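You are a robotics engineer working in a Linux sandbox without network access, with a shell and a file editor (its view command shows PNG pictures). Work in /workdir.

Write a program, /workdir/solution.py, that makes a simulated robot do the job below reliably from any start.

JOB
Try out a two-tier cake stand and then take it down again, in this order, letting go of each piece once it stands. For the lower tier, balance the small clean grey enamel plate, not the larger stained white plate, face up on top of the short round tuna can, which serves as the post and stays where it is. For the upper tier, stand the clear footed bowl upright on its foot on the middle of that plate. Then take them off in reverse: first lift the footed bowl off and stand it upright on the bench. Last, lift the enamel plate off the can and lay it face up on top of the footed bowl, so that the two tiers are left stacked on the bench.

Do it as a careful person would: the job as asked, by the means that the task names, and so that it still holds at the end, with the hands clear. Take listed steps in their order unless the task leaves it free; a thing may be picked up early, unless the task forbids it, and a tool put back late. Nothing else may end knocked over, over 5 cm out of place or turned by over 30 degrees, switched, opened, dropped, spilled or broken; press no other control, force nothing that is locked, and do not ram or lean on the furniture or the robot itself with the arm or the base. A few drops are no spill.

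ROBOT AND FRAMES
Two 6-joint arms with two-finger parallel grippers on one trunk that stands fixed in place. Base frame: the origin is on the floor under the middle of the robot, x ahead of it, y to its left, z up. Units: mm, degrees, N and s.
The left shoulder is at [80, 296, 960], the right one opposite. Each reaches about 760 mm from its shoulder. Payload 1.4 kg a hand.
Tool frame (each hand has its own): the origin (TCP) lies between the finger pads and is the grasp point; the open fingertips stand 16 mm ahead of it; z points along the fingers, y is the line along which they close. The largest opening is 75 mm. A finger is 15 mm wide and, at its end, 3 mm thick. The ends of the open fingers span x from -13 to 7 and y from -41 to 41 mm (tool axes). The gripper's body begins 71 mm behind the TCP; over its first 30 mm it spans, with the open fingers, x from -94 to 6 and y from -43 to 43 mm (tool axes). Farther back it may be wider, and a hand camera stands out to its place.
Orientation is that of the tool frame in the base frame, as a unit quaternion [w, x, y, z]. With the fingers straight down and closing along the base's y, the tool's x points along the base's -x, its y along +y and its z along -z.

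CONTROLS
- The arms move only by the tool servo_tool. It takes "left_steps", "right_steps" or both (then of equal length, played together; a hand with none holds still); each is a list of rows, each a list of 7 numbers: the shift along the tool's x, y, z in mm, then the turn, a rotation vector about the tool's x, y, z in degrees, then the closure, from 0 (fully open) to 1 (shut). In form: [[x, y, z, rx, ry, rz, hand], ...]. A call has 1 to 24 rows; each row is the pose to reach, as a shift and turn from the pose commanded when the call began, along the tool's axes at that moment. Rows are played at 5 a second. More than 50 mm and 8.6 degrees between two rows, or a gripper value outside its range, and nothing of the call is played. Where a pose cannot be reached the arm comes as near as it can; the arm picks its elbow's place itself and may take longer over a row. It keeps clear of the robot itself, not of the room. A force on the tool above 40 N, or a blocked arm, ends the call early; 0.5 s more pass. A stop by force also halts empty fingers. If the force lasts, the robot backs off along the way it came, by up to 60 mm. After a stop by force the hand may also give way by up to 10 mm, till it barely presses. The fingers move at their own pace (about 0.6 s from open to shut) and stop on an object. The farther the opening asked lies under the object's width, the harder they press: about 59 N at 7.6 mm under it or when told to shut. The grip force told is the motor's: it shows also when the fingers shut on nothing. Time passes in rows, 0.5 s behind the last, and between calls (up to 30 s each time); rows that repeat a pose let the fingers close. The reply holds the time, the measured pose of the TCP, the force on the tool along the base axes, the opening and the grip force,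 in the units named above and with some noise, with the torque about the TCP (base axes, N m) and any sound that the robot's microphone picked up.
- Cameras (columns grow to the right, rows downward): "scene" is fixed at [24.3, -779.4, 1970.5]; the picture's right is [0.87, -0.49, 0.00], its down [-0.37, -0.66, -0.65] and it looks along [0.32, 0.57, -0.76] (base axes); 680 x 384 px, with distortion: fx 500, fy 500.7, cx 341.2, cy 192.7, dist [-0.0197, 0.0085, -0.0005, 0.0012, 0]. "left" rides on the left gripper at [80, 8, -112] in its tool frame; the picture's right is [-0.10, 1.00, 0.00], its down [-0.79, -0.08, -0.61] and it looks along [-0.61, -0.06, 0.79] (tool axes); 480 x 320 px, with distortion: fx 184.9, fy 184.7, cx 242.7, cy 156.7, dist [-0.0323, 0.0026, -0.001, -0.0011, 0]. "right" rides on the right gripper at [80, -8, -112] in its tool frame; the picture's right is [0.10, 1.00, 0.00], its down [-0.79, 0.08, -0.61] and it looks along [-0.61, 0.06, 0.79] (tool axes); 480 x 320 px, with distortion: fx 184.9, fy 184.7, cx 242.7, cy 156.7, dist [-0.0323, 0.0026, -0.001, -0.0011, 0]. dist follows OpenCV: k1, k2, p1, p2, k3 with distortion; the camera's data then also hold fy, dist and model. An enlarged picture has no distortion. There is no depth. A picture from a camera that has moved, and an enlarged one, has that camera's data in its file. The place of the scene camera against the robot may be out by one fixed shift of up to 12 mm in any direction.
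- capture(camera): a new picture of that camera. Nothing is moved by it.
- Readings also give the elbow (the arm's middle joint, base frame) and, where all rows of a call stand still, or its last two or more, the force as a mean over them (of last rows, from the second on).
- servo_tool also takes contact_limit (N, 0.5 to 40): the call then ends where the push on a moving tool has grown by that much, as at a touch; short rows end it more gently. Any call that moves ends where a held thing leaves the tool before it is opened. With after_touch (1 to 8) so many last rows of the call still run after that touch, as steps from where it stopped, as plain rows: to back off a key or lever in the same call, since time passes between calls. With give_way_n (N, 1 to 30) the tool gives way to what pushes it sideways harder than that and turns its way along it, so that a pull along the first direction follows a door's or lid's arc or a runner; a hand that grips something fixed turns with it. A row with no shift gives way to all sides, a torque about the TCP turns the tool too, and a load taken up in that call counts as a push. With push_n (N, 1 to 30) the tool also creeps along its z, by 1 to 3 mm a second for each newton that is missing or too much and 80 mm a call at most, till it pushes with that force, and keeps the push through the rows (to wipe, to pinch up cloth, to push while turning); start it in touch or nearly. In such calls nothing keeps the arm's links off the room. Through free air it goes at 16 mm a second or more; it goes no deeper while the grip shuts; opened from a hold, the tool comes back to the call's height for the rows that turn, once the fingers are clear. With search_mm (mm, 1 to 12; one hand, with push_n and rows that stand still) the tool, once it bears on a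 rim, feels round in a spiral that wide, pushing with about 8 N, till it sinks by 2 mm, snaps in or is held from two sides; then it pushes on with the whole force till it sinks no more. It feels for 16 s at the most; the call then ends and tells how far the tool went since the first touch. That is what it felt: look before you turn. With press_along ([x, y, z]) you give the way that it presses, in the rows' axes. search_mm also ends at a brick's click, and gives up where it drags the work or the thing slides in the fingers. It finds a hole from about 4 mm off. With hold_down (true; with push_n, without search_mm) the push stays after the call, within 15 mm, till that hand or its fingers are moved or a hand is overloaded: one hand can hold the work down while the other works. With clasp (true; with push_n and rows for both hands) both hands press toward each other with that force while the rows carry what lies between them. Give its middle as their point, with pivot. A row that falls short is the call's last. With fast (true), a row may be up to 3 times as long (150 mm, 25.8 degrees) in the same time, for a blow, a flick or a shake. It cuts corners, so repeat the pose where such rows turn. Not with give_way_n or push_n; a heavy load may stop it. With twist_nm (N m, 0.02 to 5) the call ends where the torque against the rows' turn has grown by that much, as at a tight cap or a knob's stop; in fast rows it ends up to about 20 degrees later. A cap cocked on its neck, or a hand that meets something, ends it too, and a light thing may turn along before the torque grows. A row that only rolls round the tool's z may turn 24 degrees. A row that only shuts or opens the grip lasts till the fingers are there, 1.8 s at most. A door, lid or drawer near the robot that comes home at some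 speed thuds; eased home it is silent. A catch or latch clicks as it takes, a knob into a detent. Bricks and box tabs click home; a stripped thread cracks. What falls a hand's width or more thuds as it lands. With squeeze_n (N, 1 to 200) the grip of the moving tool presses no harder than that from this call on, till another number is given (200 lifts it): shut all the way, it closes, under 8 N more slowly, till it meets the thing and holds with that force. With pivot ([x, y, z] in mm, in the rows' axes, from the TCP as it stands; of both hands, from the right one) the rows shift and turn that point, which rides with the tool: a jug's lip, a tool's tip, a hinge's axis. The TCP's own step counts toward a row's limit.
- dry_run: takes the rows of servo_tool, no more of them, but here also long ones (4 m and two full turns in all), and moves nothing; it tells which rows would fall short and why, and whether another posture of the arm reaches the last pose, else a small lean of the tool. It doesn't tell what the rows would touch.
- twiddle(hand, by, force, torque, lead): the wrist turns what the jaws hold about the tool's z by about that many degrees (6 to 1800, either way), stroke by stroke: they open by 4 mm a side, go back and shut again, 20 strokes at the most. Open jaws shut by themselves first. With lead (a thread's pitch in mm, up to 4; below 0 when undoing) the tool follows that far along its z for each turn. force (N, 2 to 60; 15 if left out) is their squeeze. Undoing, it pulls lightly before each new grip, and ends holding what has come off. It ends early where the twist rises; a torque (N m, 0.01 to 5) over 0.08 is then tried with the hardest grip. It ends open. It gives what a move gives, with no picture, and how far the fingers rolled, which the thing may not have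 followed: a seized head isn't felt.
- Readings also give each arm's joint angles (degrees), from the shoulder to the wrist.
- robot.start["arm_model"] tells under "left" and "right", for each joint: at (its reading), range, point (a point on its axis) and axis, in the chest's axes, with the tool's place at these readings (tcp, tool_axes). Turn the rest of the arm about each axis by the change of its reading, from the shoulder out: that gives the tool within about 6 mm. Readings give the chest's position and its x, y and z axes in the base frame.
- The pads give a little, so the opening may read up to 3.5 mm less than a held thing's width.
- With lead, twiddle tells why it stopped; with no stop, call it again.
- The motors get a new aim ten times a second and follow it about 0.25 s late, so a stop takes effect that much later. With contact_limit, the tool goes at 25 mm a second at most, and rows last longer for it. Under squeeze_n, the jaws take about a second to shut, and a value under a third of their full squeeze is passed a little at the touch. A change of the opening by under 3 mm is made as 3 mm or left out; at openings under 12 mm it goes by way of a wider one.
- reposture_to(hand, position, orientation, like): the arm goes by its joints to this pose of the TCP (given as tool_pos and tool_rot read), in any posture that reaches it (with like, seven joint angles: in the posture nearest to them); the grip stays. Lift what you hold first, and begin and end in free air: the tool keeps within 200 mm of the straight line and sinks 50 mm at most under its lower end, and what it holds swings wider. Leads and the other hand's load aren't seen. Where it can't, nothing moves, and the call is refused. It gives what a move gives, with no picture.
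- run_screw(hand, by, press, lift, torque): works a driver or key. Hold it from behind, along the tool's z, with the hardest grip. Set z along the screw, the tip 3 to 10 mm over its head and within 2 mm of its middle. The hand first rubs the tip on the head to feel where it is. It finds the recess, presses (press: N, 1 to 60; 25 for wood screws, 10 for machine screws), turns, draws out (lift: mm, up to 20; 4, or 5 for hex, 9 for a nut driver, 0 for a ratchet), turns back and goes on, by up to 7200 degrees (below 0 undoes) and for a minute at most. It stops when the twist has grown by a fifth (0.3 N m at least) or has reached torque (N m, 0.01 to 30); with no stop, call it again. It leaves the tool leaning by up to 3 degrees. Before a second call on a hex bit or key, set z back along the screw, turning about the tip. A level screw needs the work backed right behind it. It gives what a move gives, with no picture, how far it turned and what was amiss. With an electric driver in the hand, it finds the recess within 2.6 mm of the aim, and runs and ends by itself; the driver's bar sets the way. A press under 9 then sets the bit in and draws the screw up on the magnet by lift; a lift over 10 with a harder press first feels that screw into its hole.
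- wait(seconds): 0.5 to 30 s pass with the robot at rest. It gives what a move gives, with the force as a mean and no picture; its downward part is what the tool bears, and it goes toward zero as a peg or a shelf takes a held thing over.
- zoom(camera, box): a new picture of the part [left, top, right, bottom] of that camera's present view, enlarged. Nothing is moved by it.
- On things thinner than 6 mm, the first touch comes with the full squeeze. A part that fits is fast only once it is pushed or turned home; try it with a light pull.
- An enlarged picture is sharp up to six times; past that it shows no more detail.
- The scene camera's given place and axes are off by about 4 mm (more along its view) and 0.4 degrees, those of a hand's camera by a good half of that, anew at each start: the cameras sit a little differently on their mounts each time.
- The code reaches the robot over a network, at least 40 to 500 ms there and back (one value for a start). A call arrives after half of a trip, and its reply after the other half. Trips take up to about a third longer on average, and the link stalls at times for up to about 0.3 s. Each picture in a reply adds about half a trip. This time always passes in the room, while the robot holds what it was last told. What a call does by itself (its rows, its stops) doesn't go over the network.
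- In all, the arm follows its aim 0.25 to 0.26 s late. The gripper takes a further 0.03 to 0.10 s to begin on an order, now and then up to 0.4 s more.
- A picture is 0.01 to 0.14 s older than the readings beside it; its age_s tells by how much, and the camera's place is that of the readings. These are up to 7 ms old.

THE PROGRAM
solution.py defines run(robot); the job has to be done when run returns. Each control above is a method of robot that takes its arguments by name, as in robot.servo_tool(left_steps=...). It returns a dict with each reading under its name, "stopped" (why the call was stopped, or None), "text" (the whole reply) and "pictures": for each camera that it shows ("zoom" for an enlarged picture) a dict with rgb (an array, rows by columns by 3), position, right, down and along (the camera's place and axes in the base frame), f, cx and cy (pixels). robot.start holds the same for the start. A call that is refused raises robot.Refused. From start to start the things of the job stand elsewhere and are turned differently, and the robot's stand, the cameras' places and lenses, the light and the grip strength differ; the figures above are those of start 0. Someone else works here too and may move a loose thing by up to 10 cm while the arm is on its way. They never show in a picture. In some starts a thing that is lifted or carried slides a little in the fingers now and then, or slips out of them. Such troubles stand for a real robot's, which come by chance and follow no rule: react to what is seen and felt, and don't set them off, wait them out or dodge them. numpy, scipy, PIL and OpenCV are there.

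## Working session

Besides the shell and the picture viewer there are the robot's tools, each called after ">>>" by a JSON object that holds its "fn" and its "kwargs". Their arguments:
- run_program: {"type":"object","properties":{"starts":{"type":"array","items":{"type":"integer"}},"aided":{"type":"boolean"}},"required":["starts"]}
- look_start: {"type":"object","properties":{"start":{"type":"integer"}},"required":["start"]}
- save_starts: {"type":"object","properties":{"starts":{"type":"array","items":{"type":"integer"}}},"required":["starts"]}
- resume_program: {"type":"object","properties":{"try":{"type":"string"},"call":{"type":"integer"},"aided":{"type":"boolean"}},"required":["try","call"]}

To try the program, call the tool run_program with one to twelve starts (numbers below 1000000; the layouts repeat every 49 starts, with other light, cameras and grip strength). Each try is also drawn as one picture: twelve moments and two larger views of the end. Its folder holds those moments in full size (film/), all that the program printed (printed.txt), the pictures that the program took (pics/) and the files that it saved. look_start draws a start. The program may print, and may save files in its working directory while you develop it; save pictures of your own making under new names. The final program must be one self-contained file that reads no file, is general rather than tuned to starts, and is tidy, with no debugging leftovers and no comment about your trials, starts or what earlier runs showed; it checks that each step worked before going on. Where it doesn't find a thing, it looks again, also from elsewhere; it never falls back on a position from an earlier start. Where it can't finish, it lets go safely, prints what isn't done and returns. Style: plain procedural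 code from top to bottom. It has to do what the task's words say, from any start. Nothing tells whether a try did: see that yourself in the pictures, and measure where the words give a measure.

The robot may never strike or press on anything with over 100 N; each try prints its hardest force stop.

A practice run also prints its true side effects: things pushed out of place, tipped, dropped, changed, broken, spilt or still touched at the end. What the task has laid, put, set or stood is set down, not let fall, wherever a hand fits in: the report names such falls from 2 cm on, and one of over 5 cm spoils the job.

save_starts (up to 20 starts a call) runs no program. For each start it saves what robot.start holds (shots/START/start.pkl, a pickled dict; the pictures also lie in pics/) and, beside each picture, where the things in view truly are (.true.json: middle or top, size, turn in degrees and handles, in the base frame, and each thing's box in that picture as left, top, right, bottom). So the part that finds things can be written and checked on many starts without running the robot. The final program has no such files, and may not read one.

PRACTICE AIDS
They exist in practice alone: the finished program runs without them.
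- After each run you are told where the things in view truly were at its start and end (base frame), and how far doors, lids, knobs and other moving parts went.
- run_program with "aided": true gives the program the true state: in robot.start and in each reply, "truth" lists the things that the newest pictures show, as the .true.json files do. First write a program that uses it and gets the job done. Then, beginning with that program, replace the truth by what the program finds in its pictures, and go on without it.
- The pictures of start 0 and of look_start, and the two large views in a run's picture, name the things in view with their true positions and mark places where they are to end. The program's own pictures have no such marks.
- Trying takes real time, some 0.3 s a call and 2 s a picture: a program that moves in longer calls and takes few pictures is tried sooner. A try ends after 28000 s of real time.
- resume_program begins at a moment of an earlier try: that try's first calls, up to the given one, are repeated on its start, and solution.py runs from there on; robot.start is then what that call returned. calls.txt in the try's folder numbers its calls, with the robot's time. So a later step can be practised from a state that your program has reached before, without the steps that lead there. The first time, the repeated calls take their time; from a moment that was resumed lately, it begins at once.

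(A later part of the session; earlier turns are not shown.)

```bash
cd /workdir && cat src/a_head.py src/b_kin.py src/c_move.py
```

```text
"""Build a two-tier cake stand from a can, a plate and a footed bowl, then restack it the other way up.

Every thing is a body of revolution. Its pose (middle of its base, axis) is found by fitting its
outline to the edges in a hand camera's picture. A hand grasps by its own camera, and sets down
while the other hand's camera watches both the held thing and its support. Units: mm, degrees.
"""
from types import SimpleNamespace

import cv2
import numpy as np
from scipy.spatial.transform import Rotation

UP = np.array([0.0, 0.0, 1.0])
BENCH, BENCH_FRONT, BENCH_BACK = 900.0, 320.0, 720.0
SIDE = {"left": 1, "right": -1}
OTHER = {"left": "right", "right": "left"}

WRIST = np.array([-44.0, 0.0, -166.3])
TOOL_AT_REST = np.array([[0.0, 0.0, 1.0], [0.0, 1.0, 0.0], [-1.0, 0.0, 0.0]])
UPPER_ARM, FOREARM, FOREARM_BEND, WRIST_LINK = 264.0, 252.2, np.radians(13.76), 74.0
JOINT_LOW = np.radians([-140, -86, -80, -87, -80, -116])
JOINT_HIGH = np.radians([140, 116, 83, 87, 80, 116])
# Balls that cover the hand: x, y, z in the tool frame, and radius.
HAND_BALLS = np.array([[-3, 0, 0, 18], [-15, 0, -28, 27], [-35, 0, -58, 40], [-44, 0, -98, 55],
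                       [-44, 0, -135, 48], [-44, 0, -166, 48], [35, 0, -118, 16], [80, 0, -116, 24]], float)
BALL_RADII = np.r_[HAND_BALLS[:, 3], 45, 38, 38, 38, 45]

# rings: radius, height, roundness (below 0: the inner edge), arc seen (degrees from the viewer), points a side.
# flanks: straight parts of the wall, as radius and height at both ends.
SHAPES = {
    "plate": SimpleNamespace(
        radius=83, height=26, sure=0.5, slopes=[22], opening=24, flanks=[],
        rings=[(81.3, 24.5, 1.3, 0, 180, 36), (48, 7.3, 0, 110, 180, 5)]),
    "can": SimpleNamespace(
        radius=42.5, height=38, sure=0.5, flanks=[(42.2, 3, 42.2, 35)],
        rings=[(41.6, 37.1, 0.9, 70, 180, 18), (41.8, 37.8, -0.9, 0, 70, 9), (41.6, 32.7, 0, 0, 75, 9),
               (42.2, 6.5, 0, 0, 75, 9), (41.5, 1, 1, 0, 75, 7), (38.8, 35.3, 0, 110, 180, 7)]),
    "bowl": SimpleNamespace(
        radius=89, height=157, sure=0.33, slopes=[50, 40, 30, 22], opening=45, flanks=[(77.3, 78, 88.8, 155)],
        rings=[(87.5, 157, 0, 0, 180, 20), (63.2, 77.3, 14.6, 0, 70, 16), (38.7, -3, 14.4, 70, 165, 14),
               (24, 59.1, 0, 0, 180, 12)]),
}
# Height of a thing's base over the base of its support.
SEAT = {("plate", "can"): 38.0, ("bowl", "plate"): 14.0, ("plate", "bowl"): 122.0}
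EDGE_DIRECTIONS = 12
BEARINGS = np.arange(-110, 111, 5.0)

state = SimpleNamespace()


class Trouble(Exception):
    """A step did not work out and has to be begun again."""


# ---------------------------------------------------------------- geometry and kinematics

def unit(v):
    v = np.asarray(v, float)
    return v / np.linalg.norm(v, axis=-1, keepdims=True)


def heading(bearing):
    return np.array([np.cos(np.radians(bearing)), np.sin(np.radians(bearing)), 0.0])


def bearing_of(v):
    return np.degrees(np.arctan2(v[1], v[0]))


def angle_between(a, b):
    return np.degrees(np.arccos(np.clip(np.dot(a, b), -1, 1)))


def flat_distance(a, b):
    return np.hypot(*(a - b)[:2])


def turn(vector):
    return Rotation.from_rotvec(vector).as_matrix()


def turn_between(start, end):
    return Rotation.from_matrix(end @ np.swapaxes(start, -1, -2)).as_rotvec()


def tilt_onto(a, b):
    """The smallest rotation that takes direction a to direction b."""
    axis = np.cross(a, b)
    return turn(axis * np.radians(angle_between(a, b)) / max(np.linalg.norm(axis), 1e-9))


def tool_axes(z, y):
    z = unit(z)
    y = unit(y - z * np.dot(y, z))
    return np.column_stack([np.cross(y, z), y, z])


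def sloped(bearing, slope):
    """The direction along a bearing that points down by slope degrees."""
    return heading(bearing) * np.cos(np.radians(slope)) - UP * np.sin(np.radians(slope))


def arm_root(hand):
    return np.array([60.0, 300.0 * SIDE[hand], 960.0])


def joints_for(hand, p, rot):
    """Joint angles (radians, elbow up) for tool poses; out of reach shows as an elbow past its limit."""
    wrist = p + rot @ WRIST - arm_root(hand)
    swing = np.arctan2(wrist[..., 1], wrist[..., 0])
    m = turn(-swing[..., None] * UP) @ rot @ TOOL_AT_REST.T
    pitch, roll = np.arctan2(-m[..., 2, 0], m[..., 0, 0]), np.arctan2(-m[..., 1, 2], m[..., 1, 1])
    yaw = np.arcsin(np.clip(m[..., 1, 0], -1, 1))
    out = np.hypot(wrist[..., 0], wrist[..., 1]) - 20 - WRIST_LINK * np.cos(pitch)
    high = wrist[..., 2] + WRIST_LINK * np.sin(pitch)
    span = (out ** 2 + high ** 2 - UPPER_ARM ** 2 - FOREARM ** 2) / (2 * UPPER_ARM * FOREARM)
    bend = np.arccos(np.clip(span, -1, 1)) - np.maximum(span - 1, 0)
    shoulder = np.arctan2(out, high) - np.arctan2(FOREARM * np.sin(bend), UPPER_ARM + FOREARM * np.cos(bend))
    elbow = bend + FOREARM_BEND - np.pi / 2
    return np.stack([swing, shoulder, elbow, pitch - shoulder - elbow, yaw, roll], -1)


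def arm_at(hand, joints):
    """Tool position, tool axes and the middles of the balls that cover hand and forearm."""
    swing, shoulder, elbow, bend, yaw, roll = np.moveaxis(joints, -1, 0)
    out = np.stack([np.cos(swing), np.sin(swing), 0 * swing], -1)
    pitch = shoulder + elbow + bend
    points = [arm_root(hand) + 20 * out]
    for length, lean in ((UPPER_ARM, shoulder), (FOREARM, shoulder + elbow + np.pi / 2 - FOREARM_BEND),
                         (WRIST_LINK, pitch + np.pi / 2)):
        points.append(points[-1] + length * (np.sin(lean)[..., None] * out + np.cos(lean)[..., None] * UP))
    wrist = Rotation.from_euler("YZX", np.stack([pitch, yaw, roll], -1)).as_matrix()
    rot = turn(swing[..., None] * UP) @ wrist @ TOOL_AT_REST
    p = points[3] - rot @ WRIST
    in_hand = p[..., None, :] + HAND_BALLS[:, :3] @ np.swapaxes(rot, -1, -2)
    in_arm = points[2][..., None, :] + np.linspace(0, 1, 5)[:, None] * (points[1] - points[2])[..., None, :]
    return p, rot, np.concatenate([in_hand, in_arm], -2)


def joint_room(joints):
    return np.degrees(np.minimum(joints - JOINT_LOW, JOINT_HIGH - joints).min(-1))


def standing(*but):
    """The things and their places, but for the named ones."""
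    return [(thing, base) for thing, base in state.place.items() if thing not in but]


def clearance(balls, things, other_arm=(), floor=BENCH):
    """Least distance of the balls from the bench, the clutter at its back, some things and other balls."""
    x, z = balls[..., 0], balls[..., 2]
    gaps = [np.maximum(BENCH_FRONT - x, z - floor), np.maximum(BENCH_BACK - x, z - BENCH - 120)]
    for thing, base in things:
        aside = np.linalg.norm((balls - base)[..., :2], axis=-1) - SHAPES[thing].radius
        above = z - base[2] - SHAPES[thing].height
        gaps.append(np.where((aside > 0) & (above > 0), np.hypot(aside, above), np.maximum(aside, above)))
    for others in other_arm:
        gaps.append((np.linalg.norm(balls[..., None, :] - others, axis=-1) - BALL_RADII).min(-1) - 45)
    return (np.min(gaps, 0) - BALL_RADII).min(-1)


def ease(hand, poses, *obstacles):
    """For each pose: 1 if it is well inside the joints' range and clear of all else, below 0 if impossible."""
    joints = joints_for(hand, np.array([p for p, _ in poses]), np.array([rot for _, rot in poses]))
    room = np.minimum(joint_room(joints) / 10, (clearance(arm_at(hand, joints)[2], *obstacles) - 5) / 45)
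    return np.minimum(room, 1)


# ---------------------------------------------------------------- moving

def take_readings(reply):
    state.reading.update({key: value for key, value in reply.items() if key.startswith(tuple(SIDE))})
    return reply


def measured(hand):
    w, x, y, z = state.reading[hand + "_tool_rot"]
    return np.array(state.reading[hand + "_tool_pos"], float), Rotation.from_quat([x, y, z, w]).as_matrix()


def opening(hand):
    return state.reading[hand + "_width"]


def balls_of(hand, pose=None):
    return arm_at(hand, joints_for(hand, *(pose or measured(hand))))[2]


def send(hand, poses):
    """Command the poses, one a row, and keep track of the commanded pose."""
    poses = poses + poses[-1:]
    for first in range(0, len(poses), 24):
        p0, rot0 = state.command[hand]
        part = poses[first:first + 24]
        rows = [[*map(float, rot0.T @ (p - p0)), *map(float, np.degrees(rot0.T @ turn_between(rot0, rot))),
                 state.closure[hand]] for p, rot in part]
        reply = take_readings(state.robot.servo_tool(**{hand + "_steps": rows}))
        state.command[hand] = part[-1]
        if reply["stopped"] or np.linalg.norm(part[-1][0] - measured(hand)[0]) > 45:
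            state.command[hand] = measured(hand)
            raise Trouble(f"the {hand} hand was stopped: {reply['stopped'] or 'it fell short'}")


def set_opening(hand, width):
    state.closure[hand] = float(1 - width / 75)
    send(hand, [state.command[hand]] * 2)


def eased(length, step):
    """Shares of a way, one a row, that begin and end slowly."""
    rows = int(1.5 * length / step) + 1
    share = np.arange(1, rows + 1) / rows
    return share * share * (3 - 2 * share)


def straight_path(start, end, step):
    (p0, rot0), (p1, rot1) = start, end
    swing = turn_between(rot0, rot1)
    length = max(np.linalg.norm(p1 - p0), 250 * np.linalg.norm(swing))
    return [(p0 + share * (p1 - p0), turn(share * swing) @ rot0) for share in eased(length, step)]


def glide(hand, p, rot, step=25):
    """Move the commanded pose in a straight line."""
    path = straight_path(state.command[hand], (p, rot), step)
    if joint_room(joints_for(hand, p, rot)) < -1:
        raise Trouble(f"the {hand} hand cannot reach that far")
    send(hand, path)


def shift(hand, by, step=25):
    p, rot = state.command[hand]
    glide(hand, p + by, rot, step)


def reach(hand, p, rot, step=20, tries=3):
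    """Move in a straight line until the measured pose is there, making up for sag and friction."""
    for _ in range(tries):
        (p_now, rot_now), (p_told, rot_told) = measured(hand), state.command[hand]
        glide(hand, p + np.clip(p_told - p_now, -14, 14), rot_told @ rot_now.T @ rot, step)
        if np.linalg.norm(measured(hand)[0] - p) < 1.5:
            break


def travel(hand, p, rot):
    """Take an empty hand to a pose by the first route that is clear, or else by the clearest."""
    def joints(pose, lift=0):
        return np.clip(joints_for(hand, pose[0] + lift * UP, pose[1]), JOINT_LOW, JOINT_HIGH)

    start, end, rest = state.command[hand], (p, rot), rest_pose(hand)
    if np.linalg.norm(start[0] - p) < 3:
        return
    vias = [[]]
    for lift in (70, 150):
        vias += [[joints(start, lift)], [joints(end, lift)], [joints(start, lift), joints(end, lift)]]
    vias += [[joints(rest)], [joints(start, 90), joints(rest), joints(end, 90)]]
    routes = []
    for via in vias:
        corners = [joints_for(hand, *start), *via, joints(end)]
        route = []
        for a, b in zip(corners, corners[1:]):
            points, rots, _ = arm_at(hand, np.linspace(a, b, 21))
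            fastest = max(np.linalg.norm(np.diff(points, axis=0), axis=1).max(),
                          320 * np.linalg.norm(turn_between(rots[:-1], rots[1:]), axis=1).max())
            route += [a + share * (b - a) for share in eased(20 * fastest, 44)]
        points, rots, balls = arm_at(hand, np.array(route))
        gaps = clearance(balls, standing(), [balls_of(OTHER[hand])])
        routes.append((gaps.min(), list(zip(points, rots))))
        if gaps.min() >= min(45, gaps[0], gaps[-1]) - 4:
            break
    gap, route = max(routes, key=lambda r: r[0])
    if gap < min(0, gaps[0] - 10):
        raise Trouble(f"there is no clear way for the {hand} hand")
    send(hand, route)


def lower_till_it_rests(hand, most):
    """Lower the hand in small steps until it stays behind its command, then take the pressure off."""
    heights = [measured(hand)[0][2]]
    for _ in range(int(most / 4) + 3):
        shift(hand, -4 * UP)
        heights.append(measured(hand)[0][2])
        lag = heights[-1] - state.command[hand][0][2]
        if len(heights) > 3 and heights[-4] - heights[-1] < 4.5 and lag > 6:
            shift(hand, (lag - 2) * UP)
            return
    raise Trouble(f"the {hand} hand met no support")


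def camera_mount(hand):
    """The camera's place and its right, down and along axes, in the tool frame."""
    s = SIDE[hand]
    return np.array([80.0, 8 * s, -112]), unit([[-0.10 * s, 1, 0], [-0.79, -0.08 * s, -0.61], [-0.61, -0.06 * s, 0.79]])


def camera_pose(hand, place, bearing, slope):
    """The tool pose that puts the camera at a place, with the fingers pointing along bearing and slope."""
    rot = tool_axes(sloped(bearing, slope), heading(bearing + 90))
    return np.array(place, float) - rot @ camera_mount(hand)[0], rot


def rest_pose(hand):
    return camera_pose(hand, [110, 380 * SIDE[hand], 1190], 25 * SIDE[hand], 45)


def park(hand):
    travel(hand, *rest_pose(hand))


def leave_start(hand):
    """Draw a hand back and up that starts out low in front of the bench."""
    low = BENCH + 95 - measured(hand)[0][2]
    if low > 0:
        shift(hand, np.array([-65, 0, 0.25 * low]), 40)
        shift(hand, 0.75 * low * UP, 40)
```

```bash
cd /workdir && cat src/d_see.py src/e_plan.py
```

```text
# ---------------------------------------------------------------- seeing

def project(picture, points):
    local = (points - picture["position"]) @ np.array([picture["right"], picture["down"], picture["along"]]).T
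    depth = np.maximum(local[..., 2], 1.0)
    x, y = local[..., 0] / depth, local[..., 1] / depth
    if "dist" in picture:
        k1, k2, p1, p2, _ = picture["dist"]
        r2 = np.minimum(x * x + y * y, 4)
        scale = 1 + r2 * (k1 + r2 * k2)
        x, y = x * scale + 2 * p1 * x * y + p2 * (r2 + 2 * x * x), y * scale + p1 * (r2 + 2 * y * y) + 2 * p2 * x * y
    return picture["cx"] + picture["f"] * x, picture["cy"] + picture.get("fy", picture["f"]) * y


def hide(picture, points):
    """Mark the pixels that something opaque with these corners covers."""
    corners = cv2.convexHull(np.column_stack(project(picture, points)).astype(np.int32))
    cv2.fillConvexPoly(picture["hidden"], corners, 1)
    cv2.polylines(picture["hidden"], [corners], True, 1, 7)


def hide_own_hand(picture, hand):
    p, rot = measured(hand)
    finger = [(8, -1, 17), (8, 4, 17), (-14, -1, 17), (-14, 4, 17), (8, -1, -68), (8, 21, -55), (8, 21, -68),
              (-90, -1, -60), (-90, 21, -60)]
    parts = [[(x, y, z) for x in (7, -94) for y in (43, -43) for z in (-68, -100)]]
    parts += [[(x, side * (opening(hand) / 2 + y), z) for x, y, z in finger] for side in (1, -1)]
    picture["hidden"] = np.pad(np.zeros(np.subtract(picture["rgb"].shape[:2], 6), np.uint8), 3, constant_values=1)
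    for part in parts:
        hide(picture, p + np.array(part) @ rot.T)


def edge_maps(rgb, hidden):
    """Edge strength (0 to 1) for each edge direction, against the local contrast, at three sharpnesses."""
    image = np.log(rgb.astype(np.float32) + 25)
    y, x = np.mgrid[-7:8, -7:8].astype(np.float32)
    strength = []
    for a in np.arange(EDGE_DIRECTIONS) * np.pi / EDGE_DIRECTIONS:
        along, across = x * np.cos(a) + y * np.sin(a), y * np.cos(a) - x * np.sin(a)
        kernel = across * np.exp(-across ** 2 / 1.62 - along ** 2 / 18)
        strength.append(np.sqrt((cv2.filter2D(image, -1, kernel / np.abs(kernel).sum()) ** 2).mean(2)))
    strength = np.array(strength)
    usual = cv2.GaussianBlur(strength.mean(0), (0, 0), 3) + 2 * np.percentile(strength, 25) + 0.0005
    edges = np.maximum(strength - 0.7 * np.roll(strength, EDGE_DIRECTIONS // 2, 0), 0) / usual
    edges = np.tanh((edges / 2) ** 2).astype(np.float32)
    edges[:, hidden > 0] = 0.15
    maps = [np.array([cv2.GaussianBlur(e, (0, 0), 0.6) for e in edges])]
    edges = np.maximum(edges, 0.8 * np.maximum(np.roll(edges, 1, 0), np.roll(edges, -1, 0)))
    for radius in (1, 3):
        disc = cv2.getStructuringElement(cv2.MORPH_ELLIPSE, (2 * radius + 1, 2 * radius + 1))
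        maps.append(np.array([cv2.GaussianBlur(cv2.dilate(e, disc), (0, 0), 0.4 + 0.5 * radius) for e in edges]))
    return maps


def take_picture(hand, around=None):
    """A picture from a hand's camera, enlarged around some points if they are given."""
    if around is None:
        picture = take_readings(state.robot.capture(camera=hand))["pictures"][hand]
    else:
        p, rot = measured(hand)
        place, axes = camera_mount(hand)
        view = dict(state.lens[hand], position=p + rot @ place, **dict(zip(("right", "down", "along"), axes @ rot.T)))
        u, v = project(view, around)
        u, v = np.clip(u, 0, 480), np.clip(v, 0, 320)
        half = int(np.clip(max(np.ptp(u) / 3, np.ptp(v) / 2), 28, 160)) // 2
        u = int(np.clip((u.min() + u.max()) / 2, 3 * half, 480 - 3 * half))
        v = int(np.clip((v.min() + v.max()) / 2, 2 * half, 320 - 2 * half))
        reply = state.robot.zoom(camera=hand, box=[u - 3 * half, v - 2 * half, u + 3 * half, v + 2 * half])
        picture = take_readings(reply)["pictures"]["zoom"]
    picture = {key: np.array(value) if isinstance(value, list) else value for key, value in picture.items()}
    hide_own_hand(picture, hand)
    picture["edges"] = edge_maps(picture["rgb"], picture["hidden"])
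    return picture


def hull_points(thing, base, axis=UP, margin=0):
    """Points on a cylinder around a thing."""
    shape = SHAPES[thing]
    ring = [(shape.radius + margin) * heading(bearing) for bearing in range(0, 360, 30)]
    points = [point + z * UP for z in (-margin, shape.height + margin) for point in ring]
    return base + np.array(points) @ tilt_onto(UP, axis).T


def outline(thing, bases, axes, eye):
    """Points and tangents of a thing's edges as seen from the eye, for many poses at once."""
    shape = SHAPES[thing]
    high = ((eye - bases) * axes).sum(1, keepdims=True)
    toward = eye - bases - high * axes
    far = np.linalg.norm(toward, axis=1, keepdims=True)
    parts = []
    for radius, z, roundness, first, last, count in shape.rings:
        t = np.radians(first + (last - first) * (np.arange(count) + 0.5) / count)
        t = np.r_[t, -t] + 0 * far
        out, up = far * np.cos(t) - radius, high - z
        graze = np.arctan2(up, out) - np.arccos(np.clip(abs(roundness) / np.hypot(out, up), 0, 1)) * np.sign(roundness)
        r = radius + abs(roundness) * np.cos(graze)
        parts.append((r * np.cos(t), r * np.sin(t), z + abs(roundness) * np.sin(graze), -np.sin(t), np.cos(t), 0 * t))
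    for r0, z0, r1, z1 in shape.flanks:
        z, flare = np.arange(z0 + 2, z1, 4), (r1 - r0) / (z1 - z0)
        r = r0 + flare * (z - z0)
        graze = np.arccos(np.clip((r + flare * (high - z)) / far, -1, 1))
        for t in (graze, -graze):
            parts.append((r * np.cos(t), r * np.sin(t), z + 0 * t, flare * np.cos(t), flare * np.sin(t), 1 + 0 * t))
    values = np.stack([np.concatenate(column, 1) for column in zip(*parts)], -1)
    frame = np.stack([toward / far, np.cross(axes, toward / far), axes], 1)
    return bases[:, None] + values[..., :3] @ frame, values[..., 3:] @ frame


def edge_support(picture, thing, bases, axes, blur):
    """For each pose and outline point, how much of an edge the picture has there."""
    points, tangents = outline(thing, bases, axes, picture["position"])
    (u, v), (u_next, v_next) = project(picture, points), project(picture, points + 0.5 * tangents)
    direction = np.round(np.arctan2(v_next - v, u_next - u) * EDGE_DIRECTIONS / np.pi).astype(int) % EDGE_DIRECTIONS
    edges = picture["edges"][blur]
    rows, columns = edges.shape[1:]
    u, v = np.clip(u, 0, columns - 1.001), np.clip(v, 0, rows - 1.001)
    index = (direction * rows + v.astype(int)) * columns + u.astype(int)
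    u, v, edges = u % 1, v % 1, edges.ravel()
    return ((edges[index] * (1 - u) + edges[index + 1] * u) * (1 - v)
            + (edges[index + columns] * (1 - u) + edges[index + columns + 1] * u) * v)


def visible(picture, thing, base, axis):
    """Which points of a thing's outline the picture can show."""
    u, v = project(picture, outline(thing, base[None], axis[None], picture["position"])[0][0])
    rows, columns = picture["hidden"].shape
    return picture["hidden"][np.clip(v, 0, rows - 1).astype(int), np.clip(u, 0, columns - 1).astype(int)] == 0


def fit(picture, thing, base, axis, spread, tilt):
    """The pose near a guess (spread in mm, tilt in degrees) whose outline lies best on the edges."""
    random = np.random.default_rng(0)
    middle = 0.6 * SHAPES[thing].height
    across = tilt_onto(UP, axis)[:, :2].T * np.radians(tilt)
    counts = visible(picture, thing, base, axis) | (spread > 6)

    def poses(x):
        axes = unit(axis + x[:, 3:] @ across)
        return base + spread * x[:, :3] + middle * (axis - axes), axes

    def score(x, blur):
        support = edge_support(picture, thing, *poses(x), blur) @ counts / max(counts.sum(), 25)
        return support - 0.003 * (x ** 2).sum(1)

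    trials = random.normal(size=(4000 if spread > 6 else 1500, 5))
    seeds, results = [], []
    for x in trials[np.argsort(-score(trials, 2))[:200]]:
        if len(seeds) < 4 and all(np.linalg.norm(x - seed) > 0.8 for seed in seeds):
            seeds.append(x)
    for mean in seeds:
        cover = np.eye(5) * 0.25 ** 2
        for blur in [2] * 4 + [1] * 6 + [0] * 8:
            trials = np.vstack([mean, random.multivariate_normal(mean, cover, 150)])
            best = trials[np.argsort(-score(trials, blur))[:20]]
            cover = 0.3 * cover + 0.7 * (best - mean).T @ (best - mean) / len(best)
            mean = best.mean(0)
        results.append(mean)
    results = np.array(results)
    bases, axes = poses(results[[np.argmax(score(results, 0))]])
    seen = visible(picture, thing, bases[0], axes[0])
    least = (0.6 if spread > 6 else 0.25) * len(seen)
    return SimpleNamespace(base=bases[0], axis=axes[0],
                           height=picture["position"][2] + np.dot(bases[0] - picture["position"], axes[0]),
                           score=edge_support(picture, thing, bases, axes, 0)[0] @ seen / max(seen.sum(), least))


def look(hand, thing, base, axis=UP, spread=12, tilt=4):
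    """Enlarge the place where a thing should be and fit it there; None if it is not seen."""
    picture = take_picture(hand, hull_points(thing, base, axis, 8 + 1.2 * spread))
    seen = fit(picture, thing, base, axis, spread, tilt)
    return seen if seen.score > SHAPES[thing].sure else None


def likely_places(picture, thing, low, high):
    """The best places for an upright thing in a box, best first."""
    grid = np.mgrid[low[0]:high[0]:8, low[1]:high[1]:8, low[2]:high[2] + 1:16].reshape(3, -1).T.astype(float)
    grid = grid[np.linalg.norm((grid - picture["position"])[:, :2], axis=1) < 620]
    parts = np.array_split(grid, len(grid) // 2000 + 1)
    scores = np.concatenate([edge_support(picture, thing, part, UP + 0 * part, 2).mean(1) for part in parts])
    found = []
    for place in grid[np.argsort(-scores)[:1500]]:
        ray = unit(place - picture["position"])
        if len(found) < 5 and all(angle_between(ray, unit(other - picture["position"])) > 4 for other in found):
            found.append(place)
    return found


def search(hand, thing, low, high):
    """Find a thing whose base lies in a box, from where the hand is; its size must suit that height."""
    picture = take_picture(hand)
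    slack = 32 * UP
    guesses = [fit(picture, thing, place, UP, 12, 4) for place in likely_places(picture, thing, low - slack, high + slack)]
    guesses = [guess for guess in guesses if low[2] - 50 < guess.height < high[2] + 50]
    for guess in sorted(guesses, key=lambda g: -g.score)[:3]:
        seen = look(hand, thing, guess.base, guess.axis, 10, 3)
        if seen and low[2] - 30 < seen.height < high[2] + 25:
            return seen
    return None


def true_place(hand, seen, height):
    """Where a seen thing stands, with the camera's error in pitch taken out by its known height."""
    p, rot = measured(hand)
    eye = p + rot @ camera_mount(hand)[0]
    ray = seen.base - eye
    far = np.sqrt(max(np.dot(ray, ray) - (height - eye[2]) ** 2, 0))
    return np.r_[(eye + far * heading(bearing_of(ray)))[:2], height]


# ---------------------------------------------------------------- planning

def grip_poses(thing, base, grip, bearing, dip=0):
    """Tool poses at a thing that dips away from the hand: pinching its rim, clear of it, and near and far to look."""
    ahead = heading(bearing)
    if thing == "plate":
        rot = tool_axes(sloped(bearing, grip.slope), grip.side * UP)
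        pinch = 25 * UP - 79 * ahead
        clear = pinch - 38 * rot[:, 2]
        places = [pinch, clear, clear, pinch - 45 * ahead + 90 * UP]
    else:
        out = bearing + 90 * grip.side
        wall, slope = sloped(out, -82), np.radians(grip.slope)
        rot = tool_axes(ahead * np.cos(slope) - wall * np.sin(slope), grip.side * sloped(out, 8))
        pinch = 87.3 * heading(out) + 157 * UP - 20 * wall + 8 * ahead
        clear = pinch + 48 * wall
        places = [pinch, clear, clear - 65 * ahead, clear - 130 * ahead + 10 * UP]
    lean = tilt_onto(UP, sloped(bearing, dip - 90))
    return [(base + lean @ p, lean @ rot) for p in places]


def carry_height(thing, start, goal):
    """The height of a thing's base at which it clears all that stands along its way."""
    way = np.linspace(start, goal, 20)
    tops = [base[2] + SHAPES[other].height for other, base in standing(thing)
            if min(flat_distance(base, point) for point in way) < SHAPES[other].radius + SHAPES[thing].radius - 15]
    return max([start[2], goal[2], *tops]) + 55


def bearing_merits(hand, thing, base, grip, height, dip=0):
    """For each of BEARINGS, how well the hand can take or leave a thing at a place."""
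    poses = []
    for bearing in BEARINGS:
        poses += grip_poses(thing, base, grip, bearing, dip)[:2 if dip else 4]
        poses += grip_poses(thing, np.r_[base[:2], height], grip, bearing, dip)[:1]
    things = [(other, place) for other, place in standing(thing) if flat_distance(place, base) > 60]
    merits = ease(hand, poses, things, (), BENCH - 50).reshape(len(BEARINGS), -1).min(1)
    return merits - 0.002 * np.abs(BEARINGS - bearing_of(base - arm_root(hand)))


def plan_move(thing, goal, dip=0):
    """Choose the hand, its grip and the bearings for taking a thing and for leaving it at a goal."""
    start = state.place[thing]
    height = carry_height(thing, start, goal)
    plans = []
    for hand in SIDE:
        for side in (1, -1):
            for slope in SHAPES[thing].slopes:
                grip = SimpleNamespace(side=side, slope=slope)
                take, leave = np.meshgrid(bearing_merits(hand, thing, start, grip, height),
                                          bearing_merits(hand, thing, goal, grip, height, dip), indexing="ij")
                merit = np.minimum(take, leave) + 0.2 * (take + leave) - 0.001 * np.abs(BEARINGS[:, None] - BEARINGS)
                if thing == "bowl":
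                    merit += 0.2 * (BEARINGS[:, None] + 90 * side == state.last_pinch)
                bearings = BEARINGS[list(np.unravel_index(np.argmax(merit), merit.shape))]
                way = zip(np.linspace(np.r_[start[:2], height], np.r_[goal[:2], height], 6), np.linspace(*bearings, 6))
                poses = [grip_poses(thing, base, grip, bearing)[0] for base, bearing in way]
                worst = ease(hand, poses, [], (), BENCH - 50).min()
                if min(worst, np.minimum(take, leave).max()) > -0.15:
                    merit = merit.max() + 0.2 * worst - 0.02 * (SHAPES[thing].slopes[0] - slope)
                    plans.append(SimpleNamespace(merit=merit, hand=hand, grip=grip, bearings=bearings,
                                                 thing=thing, start=start, goal=goal, dip=dip))
    if not plans:
        raise Trouble(f"no hand can take the {thing} to its place")
    return max(plans, key=lambda plan: plan.merit)


def aimed_pose(hand, target, bearing, slope, distance, roll, aside):
    """The tool pose whose camera sees a target from a direction, in the part of the picture free of fingers."""
    ray = sloped(bearing, slope)
    rot = turn(np.radians(roll) * ray) @ tool_axes(ray, heading(bearing + 90)) @ turn(np.radians([aside, 0, 0]))
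    rot = rot @ turn(np.radians([0, 14, 0]))
    return target - distance * ray - rot @ camera_mount(hand)[0], rot


def plan_watch(plan):
    """A pose from which the other hand's camera has a free view of a thing that comes down on its support."""
    hand = OTHER[plan.hand]
    target = (state.place[plan.support] + plan.goal + (SHAPES[plan.thing].height + 30) * UP) / 2
    work = [state.command[plan.hand], *grip_poses(plan.thing, plan.goal, plan.grip, plan.bearings[1], plan.dip)[1::-1]]
    busy = [balls_of(plan.hand, pose) for pose in work]
    views = np.array([(bearing, slope, distance, roll, aside) for bearing in range(-120, 121, 15)
                      for slope in (22, 29, 36) for distance in (300, 360, 430, 500) for roll in (-80, -40, 0, 40, 80)
                      for aside in (-15, 15)], float)
    poses = [aimed_pose(hand, target, *view) for view in views]
    rays = np.array([sloped(*view[:2]) for view in views])
    blockers = [(ball, radius + 45) for ball, radius in zip(busy[-1], BALL_RADII) if flat_distance(ball, target) > 120]
    if "bowl" not in (plan.thing, plan.support):
        blockers.append((state.place["bowl"] + 100 * UP, 120))
    free = np.ones(len(views))
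    for middle, radius in blockers:
        along = np.clip(rays @ (target - middle), 0, views[:, 2])
        free = np.minimum(free, (np.linalg.norm(target - along[:, None] * rays - middle, axis=1) - radius) / 60)
    eases = ease(hand, poses, standing(), busy)
    merits = np.minimum(2 * eases, 1.2) + 0.6 * free - np.abs(views[:, 1:4] - [24, 0, 0]) @ [0.01, 0.003, 0.001]
    best = np.argmax(np.where(eases > 0, merits, -np.inf))
    if eases[best] <= 0:
        raise Trouble(f"the {hand} hand has nowhere to watch from")
    return poses[best]
```

```bash
cd /workdir && cat src/f_job.py dev/wrap.py
```

```text
# ---------------------------------------------------------------- the steps of a move

def locate(thing, heights):
    """Look for a thing that stands at one of some heights, from one place after another."""
    first = "right" if thing == "bowl" else "left"
    low, high = np.array([BENCH_FRONT + 20, -560, min(heights)]), np.array([BENCH_BACK - 30, 520, max(heights)])
    for place, bearing, slope in (([150, 230, 1190], -5, 53), ([220, 360, 1210], -20, 56), ([220, 150, 1210], 10, 56)):
        for hand in (first, OTHER[first]):
            travel(hand, *camera_pose(hand, np.multiply(place, [1, SIDE[hand], 1]), bearing * SIDE[hand], slope))
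            seen = search(hand, thing, low, high)
            if seen:
                state.place[thing] = true_place(hand, seen, min(heights, key=lambda height: abs(height - seen.height)))
                return
    raise Trouble(f"the {thing} is nowhere to be seen")


def sight(hand, thing):
    """Find a thing at or near its known place from where the hand is, and note where it is."""
    place = state.place[thing]
    seen = search(hand, thing, place - [130, 130, 0], place + [130, 130, 0])
    if not seen:
        raise Trouble(f"the {thing} is not where it was")
    state.place[thing] = true_place(hand, seen, place[2])
    return seen


def poses_at(plan, seen):
    """The grip poses at a seen thing, as the hand must read them: the thing's axis shows how the hand truly leans."""
    level = tilt_onto(seen.axis, UP)
    here = measured(plan.hand)[0]
    poses = grip_poses(plan.thing, here + level @ (seen.base - here), plan.grip, plan.bearings[0])
    return [(p, level.T @ rot) for p, rot in poses]


def look_again(plan, seen, poses, stand_off):
    """Go to one of the grip poses and see the thing from there."""
    reach(plan.hand, *poses[stand_off], tries=2)
    level = tilt_onto(UP, seen.axis)
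    here = measured(plan.hand)[0]
    base = poses[0][0] - grip_poses(plan.thing, np.zeros(3), plan.grip, plan.bearings[0])[0][0]
    seen = look(plan.hand, plan.thing, here + level @ (base - here), seen.axis, 6, 1.5)
    if not seen:
        raise Trouble(f"the {plan.thing} has been moved")
    return seen


def take(plan):
    """Pinch a thing by its rim."""
    hand, thing = plan.hand, plan.thing
    park(OTHER[hand])
    travel(hand, *grip_poses(thing, plan.start, plan.grip, plan.bearings[0])[3])
    set_opening(hand, SHAPES[thing].opening)
    seen = sight(hand, thing)
    if flat_distance(state.place[thing], plan.start) > 60:
        raise Trouble(f"the {thing} has been moved")
    if np.linalg.norm(poses_at(plan, seen)[3][0] - measured(hand)[0]) > 25:
        seen = look_again(plan, seen, poses_at(plan, seen), 3)
    seen = look_again(plan, seen, poses_at(plan, seen), 2)
    pinch, clear = poses_at(plan, seen)[:2]
    reach(hand, *clear, tries=2)
    reach(hand, *pinch, step=12, tries=2)
    set_opening(hand, 0)
    if not holds(hand):
        set_opening(hand, SHAPES[thing].opening)
        reach(hand, *clear, tries=1)
        raise Trouble(f"the {hand} hand missed the {thing}")
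    plan.lever = -measured(hand)[1].T @ grip_poses(thing, np.zeros(3), plan.grip, plan.bearings[0])[0][0]
    state.held = plan


def holds(hand):
    return 1.0 < opening(hand) < 10


def held_base(plan):
    """Where the base of the held thing should be by the hand's reading."""
    p, rot = measured(plan.hand)
    return p + rot @ plan.lever


def carry(plan, goal):
    """Lift the held thing over what stands in the way and take it over a goal."""
    hand, thing = plan.hand, plan.thing
    shift(hand, (carry_height(thing, state.place[thing], goal) - state.place[thing][2] + 14) * UP, 15)
    p, rot = state.command[hand]
    lever, swing = rot @ plan.lever, np.radians(plan.bearings[1] - plan.bearings[0])
    way = np.r_[(goal - p - lever)[:2], 0]
    shares = eased(np.linalg.norm(way) + 150 * abs(swing), 28)
    send(hand, [(p + lever + s * way - turn(s * swing * UP) @ lever, turn(s * swing * UP) @ rot) for s in shares])
    if not holds(hand):
        raise Trouble(f"the {thing} slipped out")
    state.place[thing] = held_base(plan)


def correct(plan, by, rotation):
    """Shift the held thing, and turn it about its base."""
    p, rot = measured(plan.hand)
    lever = rot @ plan.lever
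    reach(plan.hand, p + by + lever - rotation @ lever, rotation @ rot, step=10, tries=2)


def watch(plan, offset, axis=UP, spread=8):
    """Offset and axis of the moved thing from its support, as the watching camera sees them near a guess."""
    below = plan.below
    lean = tilt_onto(UP, below.axis)
    base, axis = below.base + lean @ offset, lean @ axis
    around = [hull_points(plan.support, below.base, below.axis, 8), hull_points(plan.thing, base, axis, 1.5 * spread)]
    picture = take_picture(OTHER[plan.hand], np.vstack(around))
    above = fit(picture, plan.thing, base, axis, spread, spread / 2)
    if above.score < SHAPES[plan.thing].sure:
        raise Trouble(f"the {plan.thing} is not to be seen over the {plan.support}")
    if plan.thing == "plate":
        hide(picture, np.vstack([hull_points("plate", above.base, above.axis)[12:], above.base - 22 * above.axis]))
    again = fit(picture, plan.support, below.base, below.axis, 3, 0.7)
    if plan.support == "bowl":
        below.base = again.base
    return lean.T @ (above.base - below.base), lean.T @ above.axis


def align(plan, offset, axis, aim, aim_axis, within):
    """Bring the held thing from its offset and axis to those aimed at; tell where it has got to."""
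    for _ in range(4):
        correct(plan, aim - offset, tilt_onto(axis, aim_axis))
        offset, axis = watch(plan, aim, aim_axis)
        if flat_distance(offset, aim) < within and abs(offset - aim)[2] < 2 * within and angle_between(axis, aim_axis) < within:
            break
    return offset, axis


def let_go(plan, width):
    """Open the fingers and draw the hand back from the thing."""
    pinch, clear = [p for p, _ in grip_poses(plan.thing, np.zeros(3), plan.grip, plan.bearings[1], plan.dip)[:2]]
    p, rot = measured(plan.hand)
    set_opening(plan.hand, width)
    state.held, state.place[plan.thing] = None, plan.goal
    if plan.thing == "bowl":
        state.last_pinch = plan.bearings[1] + 90 * plan.grip.side
    glide(plan.hand, p + clear - pinch, rot, 12)
    shift(plan.hand, 35 * UP)


def bring_over(thing, support, dip=0):
    """Take a thing and hold it over its support under the eye of the other hand."""
    plan = plan_move(thing, state.place[support] + SEAT[thing, support] * UP, dip)
    plan.support = support
    take(plan)
    carry(plan, state.place[support])
    travel(OTHER[plan.hand], *plan_watch(plan))
    plan.below = sight(OTHER[plan.hand], support)
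    return plan, *watch(plan, held_base(plan) - state.place[support] - 10 * UP, UP, 16)


def stack(thing, support):
    seat = SEAT[thing, support] * UP
    plan, offset, axis = bring_over(thing, support)
    offset, axis = align(plan, offset, axis, (SHAPES[support].height + 15) * UP, UP, 4)
    offset, axis = align(plan, offset, axis, seat + 7 * UP, UP, 2.5)
    lower_till_it_rests(plan.hand, 30)
    watch(plan, seat)
    let_go(plan, SHAPES[thing].opening)
    offset, axis = watch(plan, seat)
    state.place[thing] = state.place[support] + np.r_[offset[:2], seat[2]]


def stand_on_bench(thing, goal):
    plan = plan_move(thing, goal)
    take(plan)
    carry(plan, goal)
    shift(plan.hand, (BENCH + 30 - held_base(plan)[2]) * UP, 15)
    lower_till_it_rests(plan.hand, 60)
    let_go(plan, SHAPES[thing].opening)


def nest():
    plan, offset, axis = bring_over("plate", "bowl", 13)
    for attempt in range(5):
        dipped = sloped(plan.bearings[1], 18 - 90)
        if attempt == 0:
            offset, axis = align(plan, offset, axis, 195 * UP - 25 * dipped, dipped, 4)
        offset, axis = align(plan, offset, axis, 166 * UP - 25 * dipped - 2 * heading(plan.bearings[1]), dipped, 2)
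        lower_till_it_rests(plan.hand, 40)
        offset, axis = watch(plan, 148 * UP - 25 * dipped, dipped)
        print("DEPTH", offset + 25 * axis)
        if attempt == 4:
            break
        shift(plan.hand, 35 * UP, 10)
        offset, axis = watch(plan, offset + 15 * UP, dipped)
        swing = turn(np.radians(6) * UP)
        correct(plan, np.zeros(3), swing)
        plan.bearings[1] += 6
        offset, axis = watch(plan, offset, swing @ axis)
    p, rot = measured(plan.hand)
    let_go(plan, 14)
    offset, axis = watch(plan, offset, axis)
    set_opening(plan.hand, 0)
    reach(plan.hand, p + 30 * UP - 4 * heading(plan.bearings[1]), rot)
    lower_till_it_rests(plan.hand, 60)
    shift(plan.hand, 40 * UP)
    offset, axis = watch(plan, 125 * UP, unit(axis + 2 * UP), 10)


def begin(robot):
    state.robot, state.reading, state.place, state.held, state.last_pinch = robot, {}, {}, None, None
    take_readings(robot.start)
    state.command = {hand: measured(hand) for hand in SIDE}
    state.closure = {hand: 0.92 for hand in SIDE}
    state.lens = {hand: {key: robot.start["pictures"][hand][key] for key in ("f", "fy", "cx", "cy", "dist")}
                  for hand in SIDE}
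    for hand in SIDE:
        leave_start(hand)


def run(robot):
    begin(robot)
    for thing in ("plate", "can", "bowl"):
        locate(thing, [BENCH])
    stack("plate", "can")
    state.spot = state.place["bowl"]
    stack("bowl", "plate")
    stand_on_bench("bowl", state.spot)
    nest()
    for hand in SIDE:
        park(hand)


# ======================= DEV WRAPPER
import pickle, traceback, time as _time, builtins
_OUT=open('trace.txt','w')
def print(*a,**k):
    builtins.print(*a,file=_OUT,flush=True)
    if any(w in ' '.join(map(str,a)) for w in ('TROUBLE','STOPPED','Error','calls','Not done','RESULT')): builtins.print(*a)
LOG=[]; TRUTH={}
NAMES={'enamel plate':'plate','can of tuna':'can','footed trifle bowl':'bowl'}
np.set_printoptions(precision=1,suppress=True,linewidth=220)
class _Spy:
    def __init__(s,r): s._r=r; s.start=r.start; s.Refused=r.Refused; s.n=0;s.t0=0; s.note(r.start)
    def note(s,rep):
        s.fresh={NAMES[t['name']]:t for t in rep.get('truth',[]) or [] if t['name'] in NAMES}; TRUTH.update(s.fresh); s.time=rep.get('time')
    def __getattr__(s,k):
        f=getattr(s._r,k)
        def g(**kw):
            rep=f(**kw); s.n+=1; s.note(rep)
            LOG.append(dict(kind='call',n=s.n,name=k,r={a:b for a,b in rep.items() if a not in('pictures','text','truth')},cmd=dict(getattr(state,'command',{})),closure=dict(getattr(state,'closure',{}))))
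            if rep.get('stopped'): print('   [%d] STOPPED'%s.n,rep['stopped'])
            if 'sound' in rep and rep['sound']: print('   [%d] sound'%s.n,rep['sound'])
            return rep
        return g
_take_picture=take_picture
def take_picture(hand,*a,**k):
    p=_take_picture(hand,*a,**k); p['n']=state.robot.n
    LOG.append(dict(kind='pic',n=p['n'],hand=hand,pic={a:b for a,b in p.items() if a not in('edges','hidden')},truth=dict(state.robot.fresh),reading=dict(state.reading),stage=list(STAGE)))
    return p
_fit=fit
def fit(picture,thing,*a,**k):
    s=_fit(picture,thing,*a,**k)
    LOG.append(dict(kind='fit',n=picture['n'],thing=thing,base=s.base,axis=s.axis,score=s.score,args=a))
    return s
STAGE=[]
def _tr(n):
    t=TRUTH.get(n)
    return '' if not t else '%s c%s t%s z%s'%(n,np.array(t['centre']),t['tilt'],t['foot_top_z'][0])
def _trace(name,show):
    f=globals().get(name)
    if f is None: return
    def g(*a,**k):
        STAGE.append(name)
        try:
            out=f(*a,**k)
        except Trouble as e:
            if not getattr(e,'told',0): e.told=1; print('[%d] TROUBLE in'%state.robot.n,'/'.join(STAGE),':',e)
            raise
        finally: STAGE.pop()
        t=show(out,*a,**k)
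        if t: print('[%d]'%state.robot.n,name,t)
        return out
    globals()[name]=g
def _rel(a,b,o):
    if a in state.robot.fresh and b in TRUTH:
        A,B=TRUTH[a],TRUTH[b]; true=np.subtract(A['centre'],B['centre'])+SHAPES[b].height/2*UP-SHAPES[a].height/2*o[1]
        return 'TRUE %s tilt %s err %s'%(true.round(),A['tilt'],(o[0]-true).round())+(' yaw %d'%(A['yaw']-B['yaw']) if b=='bowl' else '')
    return ''
def _lastfits(k): return ' '.join('%s %.2f'%(e['thing'],e['score']) for e in [e for e in LOG if e['kind']=='fit'][-k:])
_trace('locate',lambda o,t,*a:'%s %s | %s | %s'%(t,state.place[t],_lastfits(1),_tr(t)))
_trace('sight',lambda o,h,t,*a:'%s %s %s lean %.1f h %.0f| %.2f | %s'%(h,t,state.place[t],angle_between(o.axis,UP),o.height,o.score,_tr(t)))
_trace('plan_move',lambda o,*a,**k:'%s %s side %d slope %d bearings %s merit %.2f'%(o.thing,o.hand,o.grip.side,o.grip.slope,o.bearings,o.merit))
def _view(o,p):
    h=OTHER[p.hand];d=p.goal-o[0]-o[1]@camera_mount(h)[0]
    return '%s bearing %.0f slope %.0f dist %.0f'%(h,bearing_of(d),90-angle_between(-unit(d),UP),np.linalg.norm(d))
_trace('plan_watch',_view)
_trace('take',lambda o,p,*a:'w %.1f'%opening(p.hand))
_trace('carry',lambda o,p,*a:'w %.1f'%opening(p.hand))
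_trace('watch',lambda o,p,*a,**k:'%s tilt %.1f | %s | %s'%(o[0],angle_between(o[1],UP),_lastfits(2),_rel(p.thing,p.support,o)))
_trace('look_again',lambda o,p,*a:'%.2f lean %.1f h %.0f'%(o.score,angle_between(o.axis,UP),o.height))
_trace('lower_till_it_rests',lambda o,h,*a:'z %.1f cmd %.1f'%(measured(h)[0][2],state.command[h][0][2]))
for _n in ('let_go','stack','stand_on_bench','align','bring_over','post_watcher','travel','recover','nest','press'): _trace(_n,lambda *a,**k:None)
_run=run
def run(robot):
    try: _run(_Spy(robot))
    except Exception: print(traceback.format_exc() if not isinstance(__import__('sys').exc_info()[1],Trouble) else '')
    finally:
        print('calls',state.robot.n,'time',state.robot.time,'cpu %.0f'%_time.process_time())
        pickle.dump(LOG,open('log.pkl','wb'))
```

>>> {"fn": "run_program", "kwargs": {"starts": [0,1], "aided": true}}

```text
start 0: the program ran to its end; ended at 102 s after 60 calls; force stops 0; side effects: trifle bowl was dragged, not carried; picture: runs/029_start0/film.png
truly, at the start (base frame, mm): enamel plate middle [454.0, 226.0, 913.0], turned -85.0 degrees; can of tuna middle [429.0, -18.0, 919.0], turned -30.0 degrees; footed trifle bowl middle [465.0, -284.0, 978.0], turned -39.0 degrees; tiled bench top [760.0, 20.0, 900.0], turned -90.0 degrees; cutlery drawer middle [586.0, -305.0, 746.0], slid to 0.1 (shut 0.0, open 380.0); towel drawer middle [586.0, 345.0, 746.0], slid to 0.0 (shut 0.0, open 380.0); mug middle [700.0, 320.0, 947.0], turned -120.0 degrees; mug middle [710.0, -280.0, 947.0], turned 110.0 degrees; cereal bowl middle [720.0, 100.0, 934.0], turned -90.0 degrees
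truly, at the end (base frame, mm): enamel plate middle [432.0, -24.0, 951.0], turned -85.0 degrees; can of tuna middle [429.0, -18.0, 919.0], turned -30.0 degrees; footed trifle bowl middle [544.0, -295.0, 978.0], turned -41.0 degrees; tiled bench top [760.0, 20.0, 900.0], turned -90.0 degrees; mug middle [710.0, -280.0, 947.0], turned 110.0 degrees; cutlery drawer middle [586.0, -305.0, 746.0], slid to 0.1 (shut 0.0, open 380.0)
truly, parts that move: cutlery drawer slides from 0 (shut) to 380 (open) mm: 0.1 at the start, 0.1 to 0.1 on the way, 0.1 at the end; towel drawer slides from 0 (shut) to 380 (open) mm: 0 at the start, 0 to 0 on the way, 0 at the end; toaster browning dial turns from 0 (shut) to 250 (open) degrees: 100 at the start, 100 to 100 on the way, 100 at the end
[60] TROUBLE in stack/bring_over/take : the bowl has been moved
calls 60 time None cpu 27

start 1: the program ran to its end; ended at 140 s after 80 calls; force stops 0; side effects: trifle bowl is still touched; picture: runs/029_start1/film.png
truly, at the start (base frame, mm): enamel plate middle [522.0, 282.0, 913.0], turned 1.0 degrees; can of tuna middle [567.0, -61.0, 919.0], turned -28.0 degrees; footed trifle bowl middle [510.0, -250.0, 978.0], turned -90.0 degrees; tiled bench top [760.0, 20.0, 900.0], turned -90.0 degrees; towel drawer middle [586.0, 345.0, 746.0], slid to 0.0 (shut 0.0, open 380.0); cutlery drawer middle [586.0, -305.0, 746.0], slid to 0.1 (shut 0.0, open 380.0); mug middle [700.0, 320.0, 947.0], turned -120.0 degrees; mug middle [710.0, -280.0, 947.0], turned 110.0 degrees
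truly, at the end (base frame, mm): enamel plate middle [577.0, -58.0, 951.0], turned -29.0 degrees; can of tuna middle [567.0, -61.0, 919.0], turned -28.0 degrees; footed trifle bowl middle [574.0, -62.0, 1096.0], turned -85.0 degrees; tiled bench top [760.0, 20.0, 900.0], turned -90.0 degrees; teaspoon middle [720.0, -100.0, 907.0], turned -5.0 degrees; mug middle [710.0, -280.0, 947.0], turned 110.0 degrees; cereal bowl middle [720.0, 100.0, 934.0], turned -90.0 degrees; mug middle [700.0, 320.0, 947.0], turned -120.0 degrees; sink stopper middle [860.0, -230.0, 917.0], turned -90.0 degrees; kitchen scale tare button middle [914.0, -45.0, 919.0], slid to -0.0 (shut 0.0, open 2.0); kettle lid middle [929.0, 265.0, 1115.0], turned to -0.0 degrees (shut 0.0, open 82.0); cutlery drawer middle [586.0, -305.0, 746.0], slid to 0.1 (shut 0.0, open 380.0)
truly, parts that move: towel drawer slides from 0 (shut) to 380 (open) mm: 0 at the start, 0 to 0 on the way, 0 at the end; cutlery drawer slides from 0 (shut) to 380 (open) mm: 0.1 at the start, 0.1 to 0.1 on the way, 0.1 at the end; toaster browning dial turns from 0 (shut) to 250 (open) degrees: 100 at the start, 100 to 100 on the way, 100 at the end; kitchen scale tare button slides from 0 (shut) to 2 (open) mm: -0 at the start, -0 to -0 on the way, -0 at the end; kettle lid turns from 0 (shut) to 82 (open) degrees: -0 at the start, -0 to -0 on the way, -0 at the end
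[80] TROUBLE in stack/bring_over/sight : the plate is not where it was
calls 80 time None cpu 37
```

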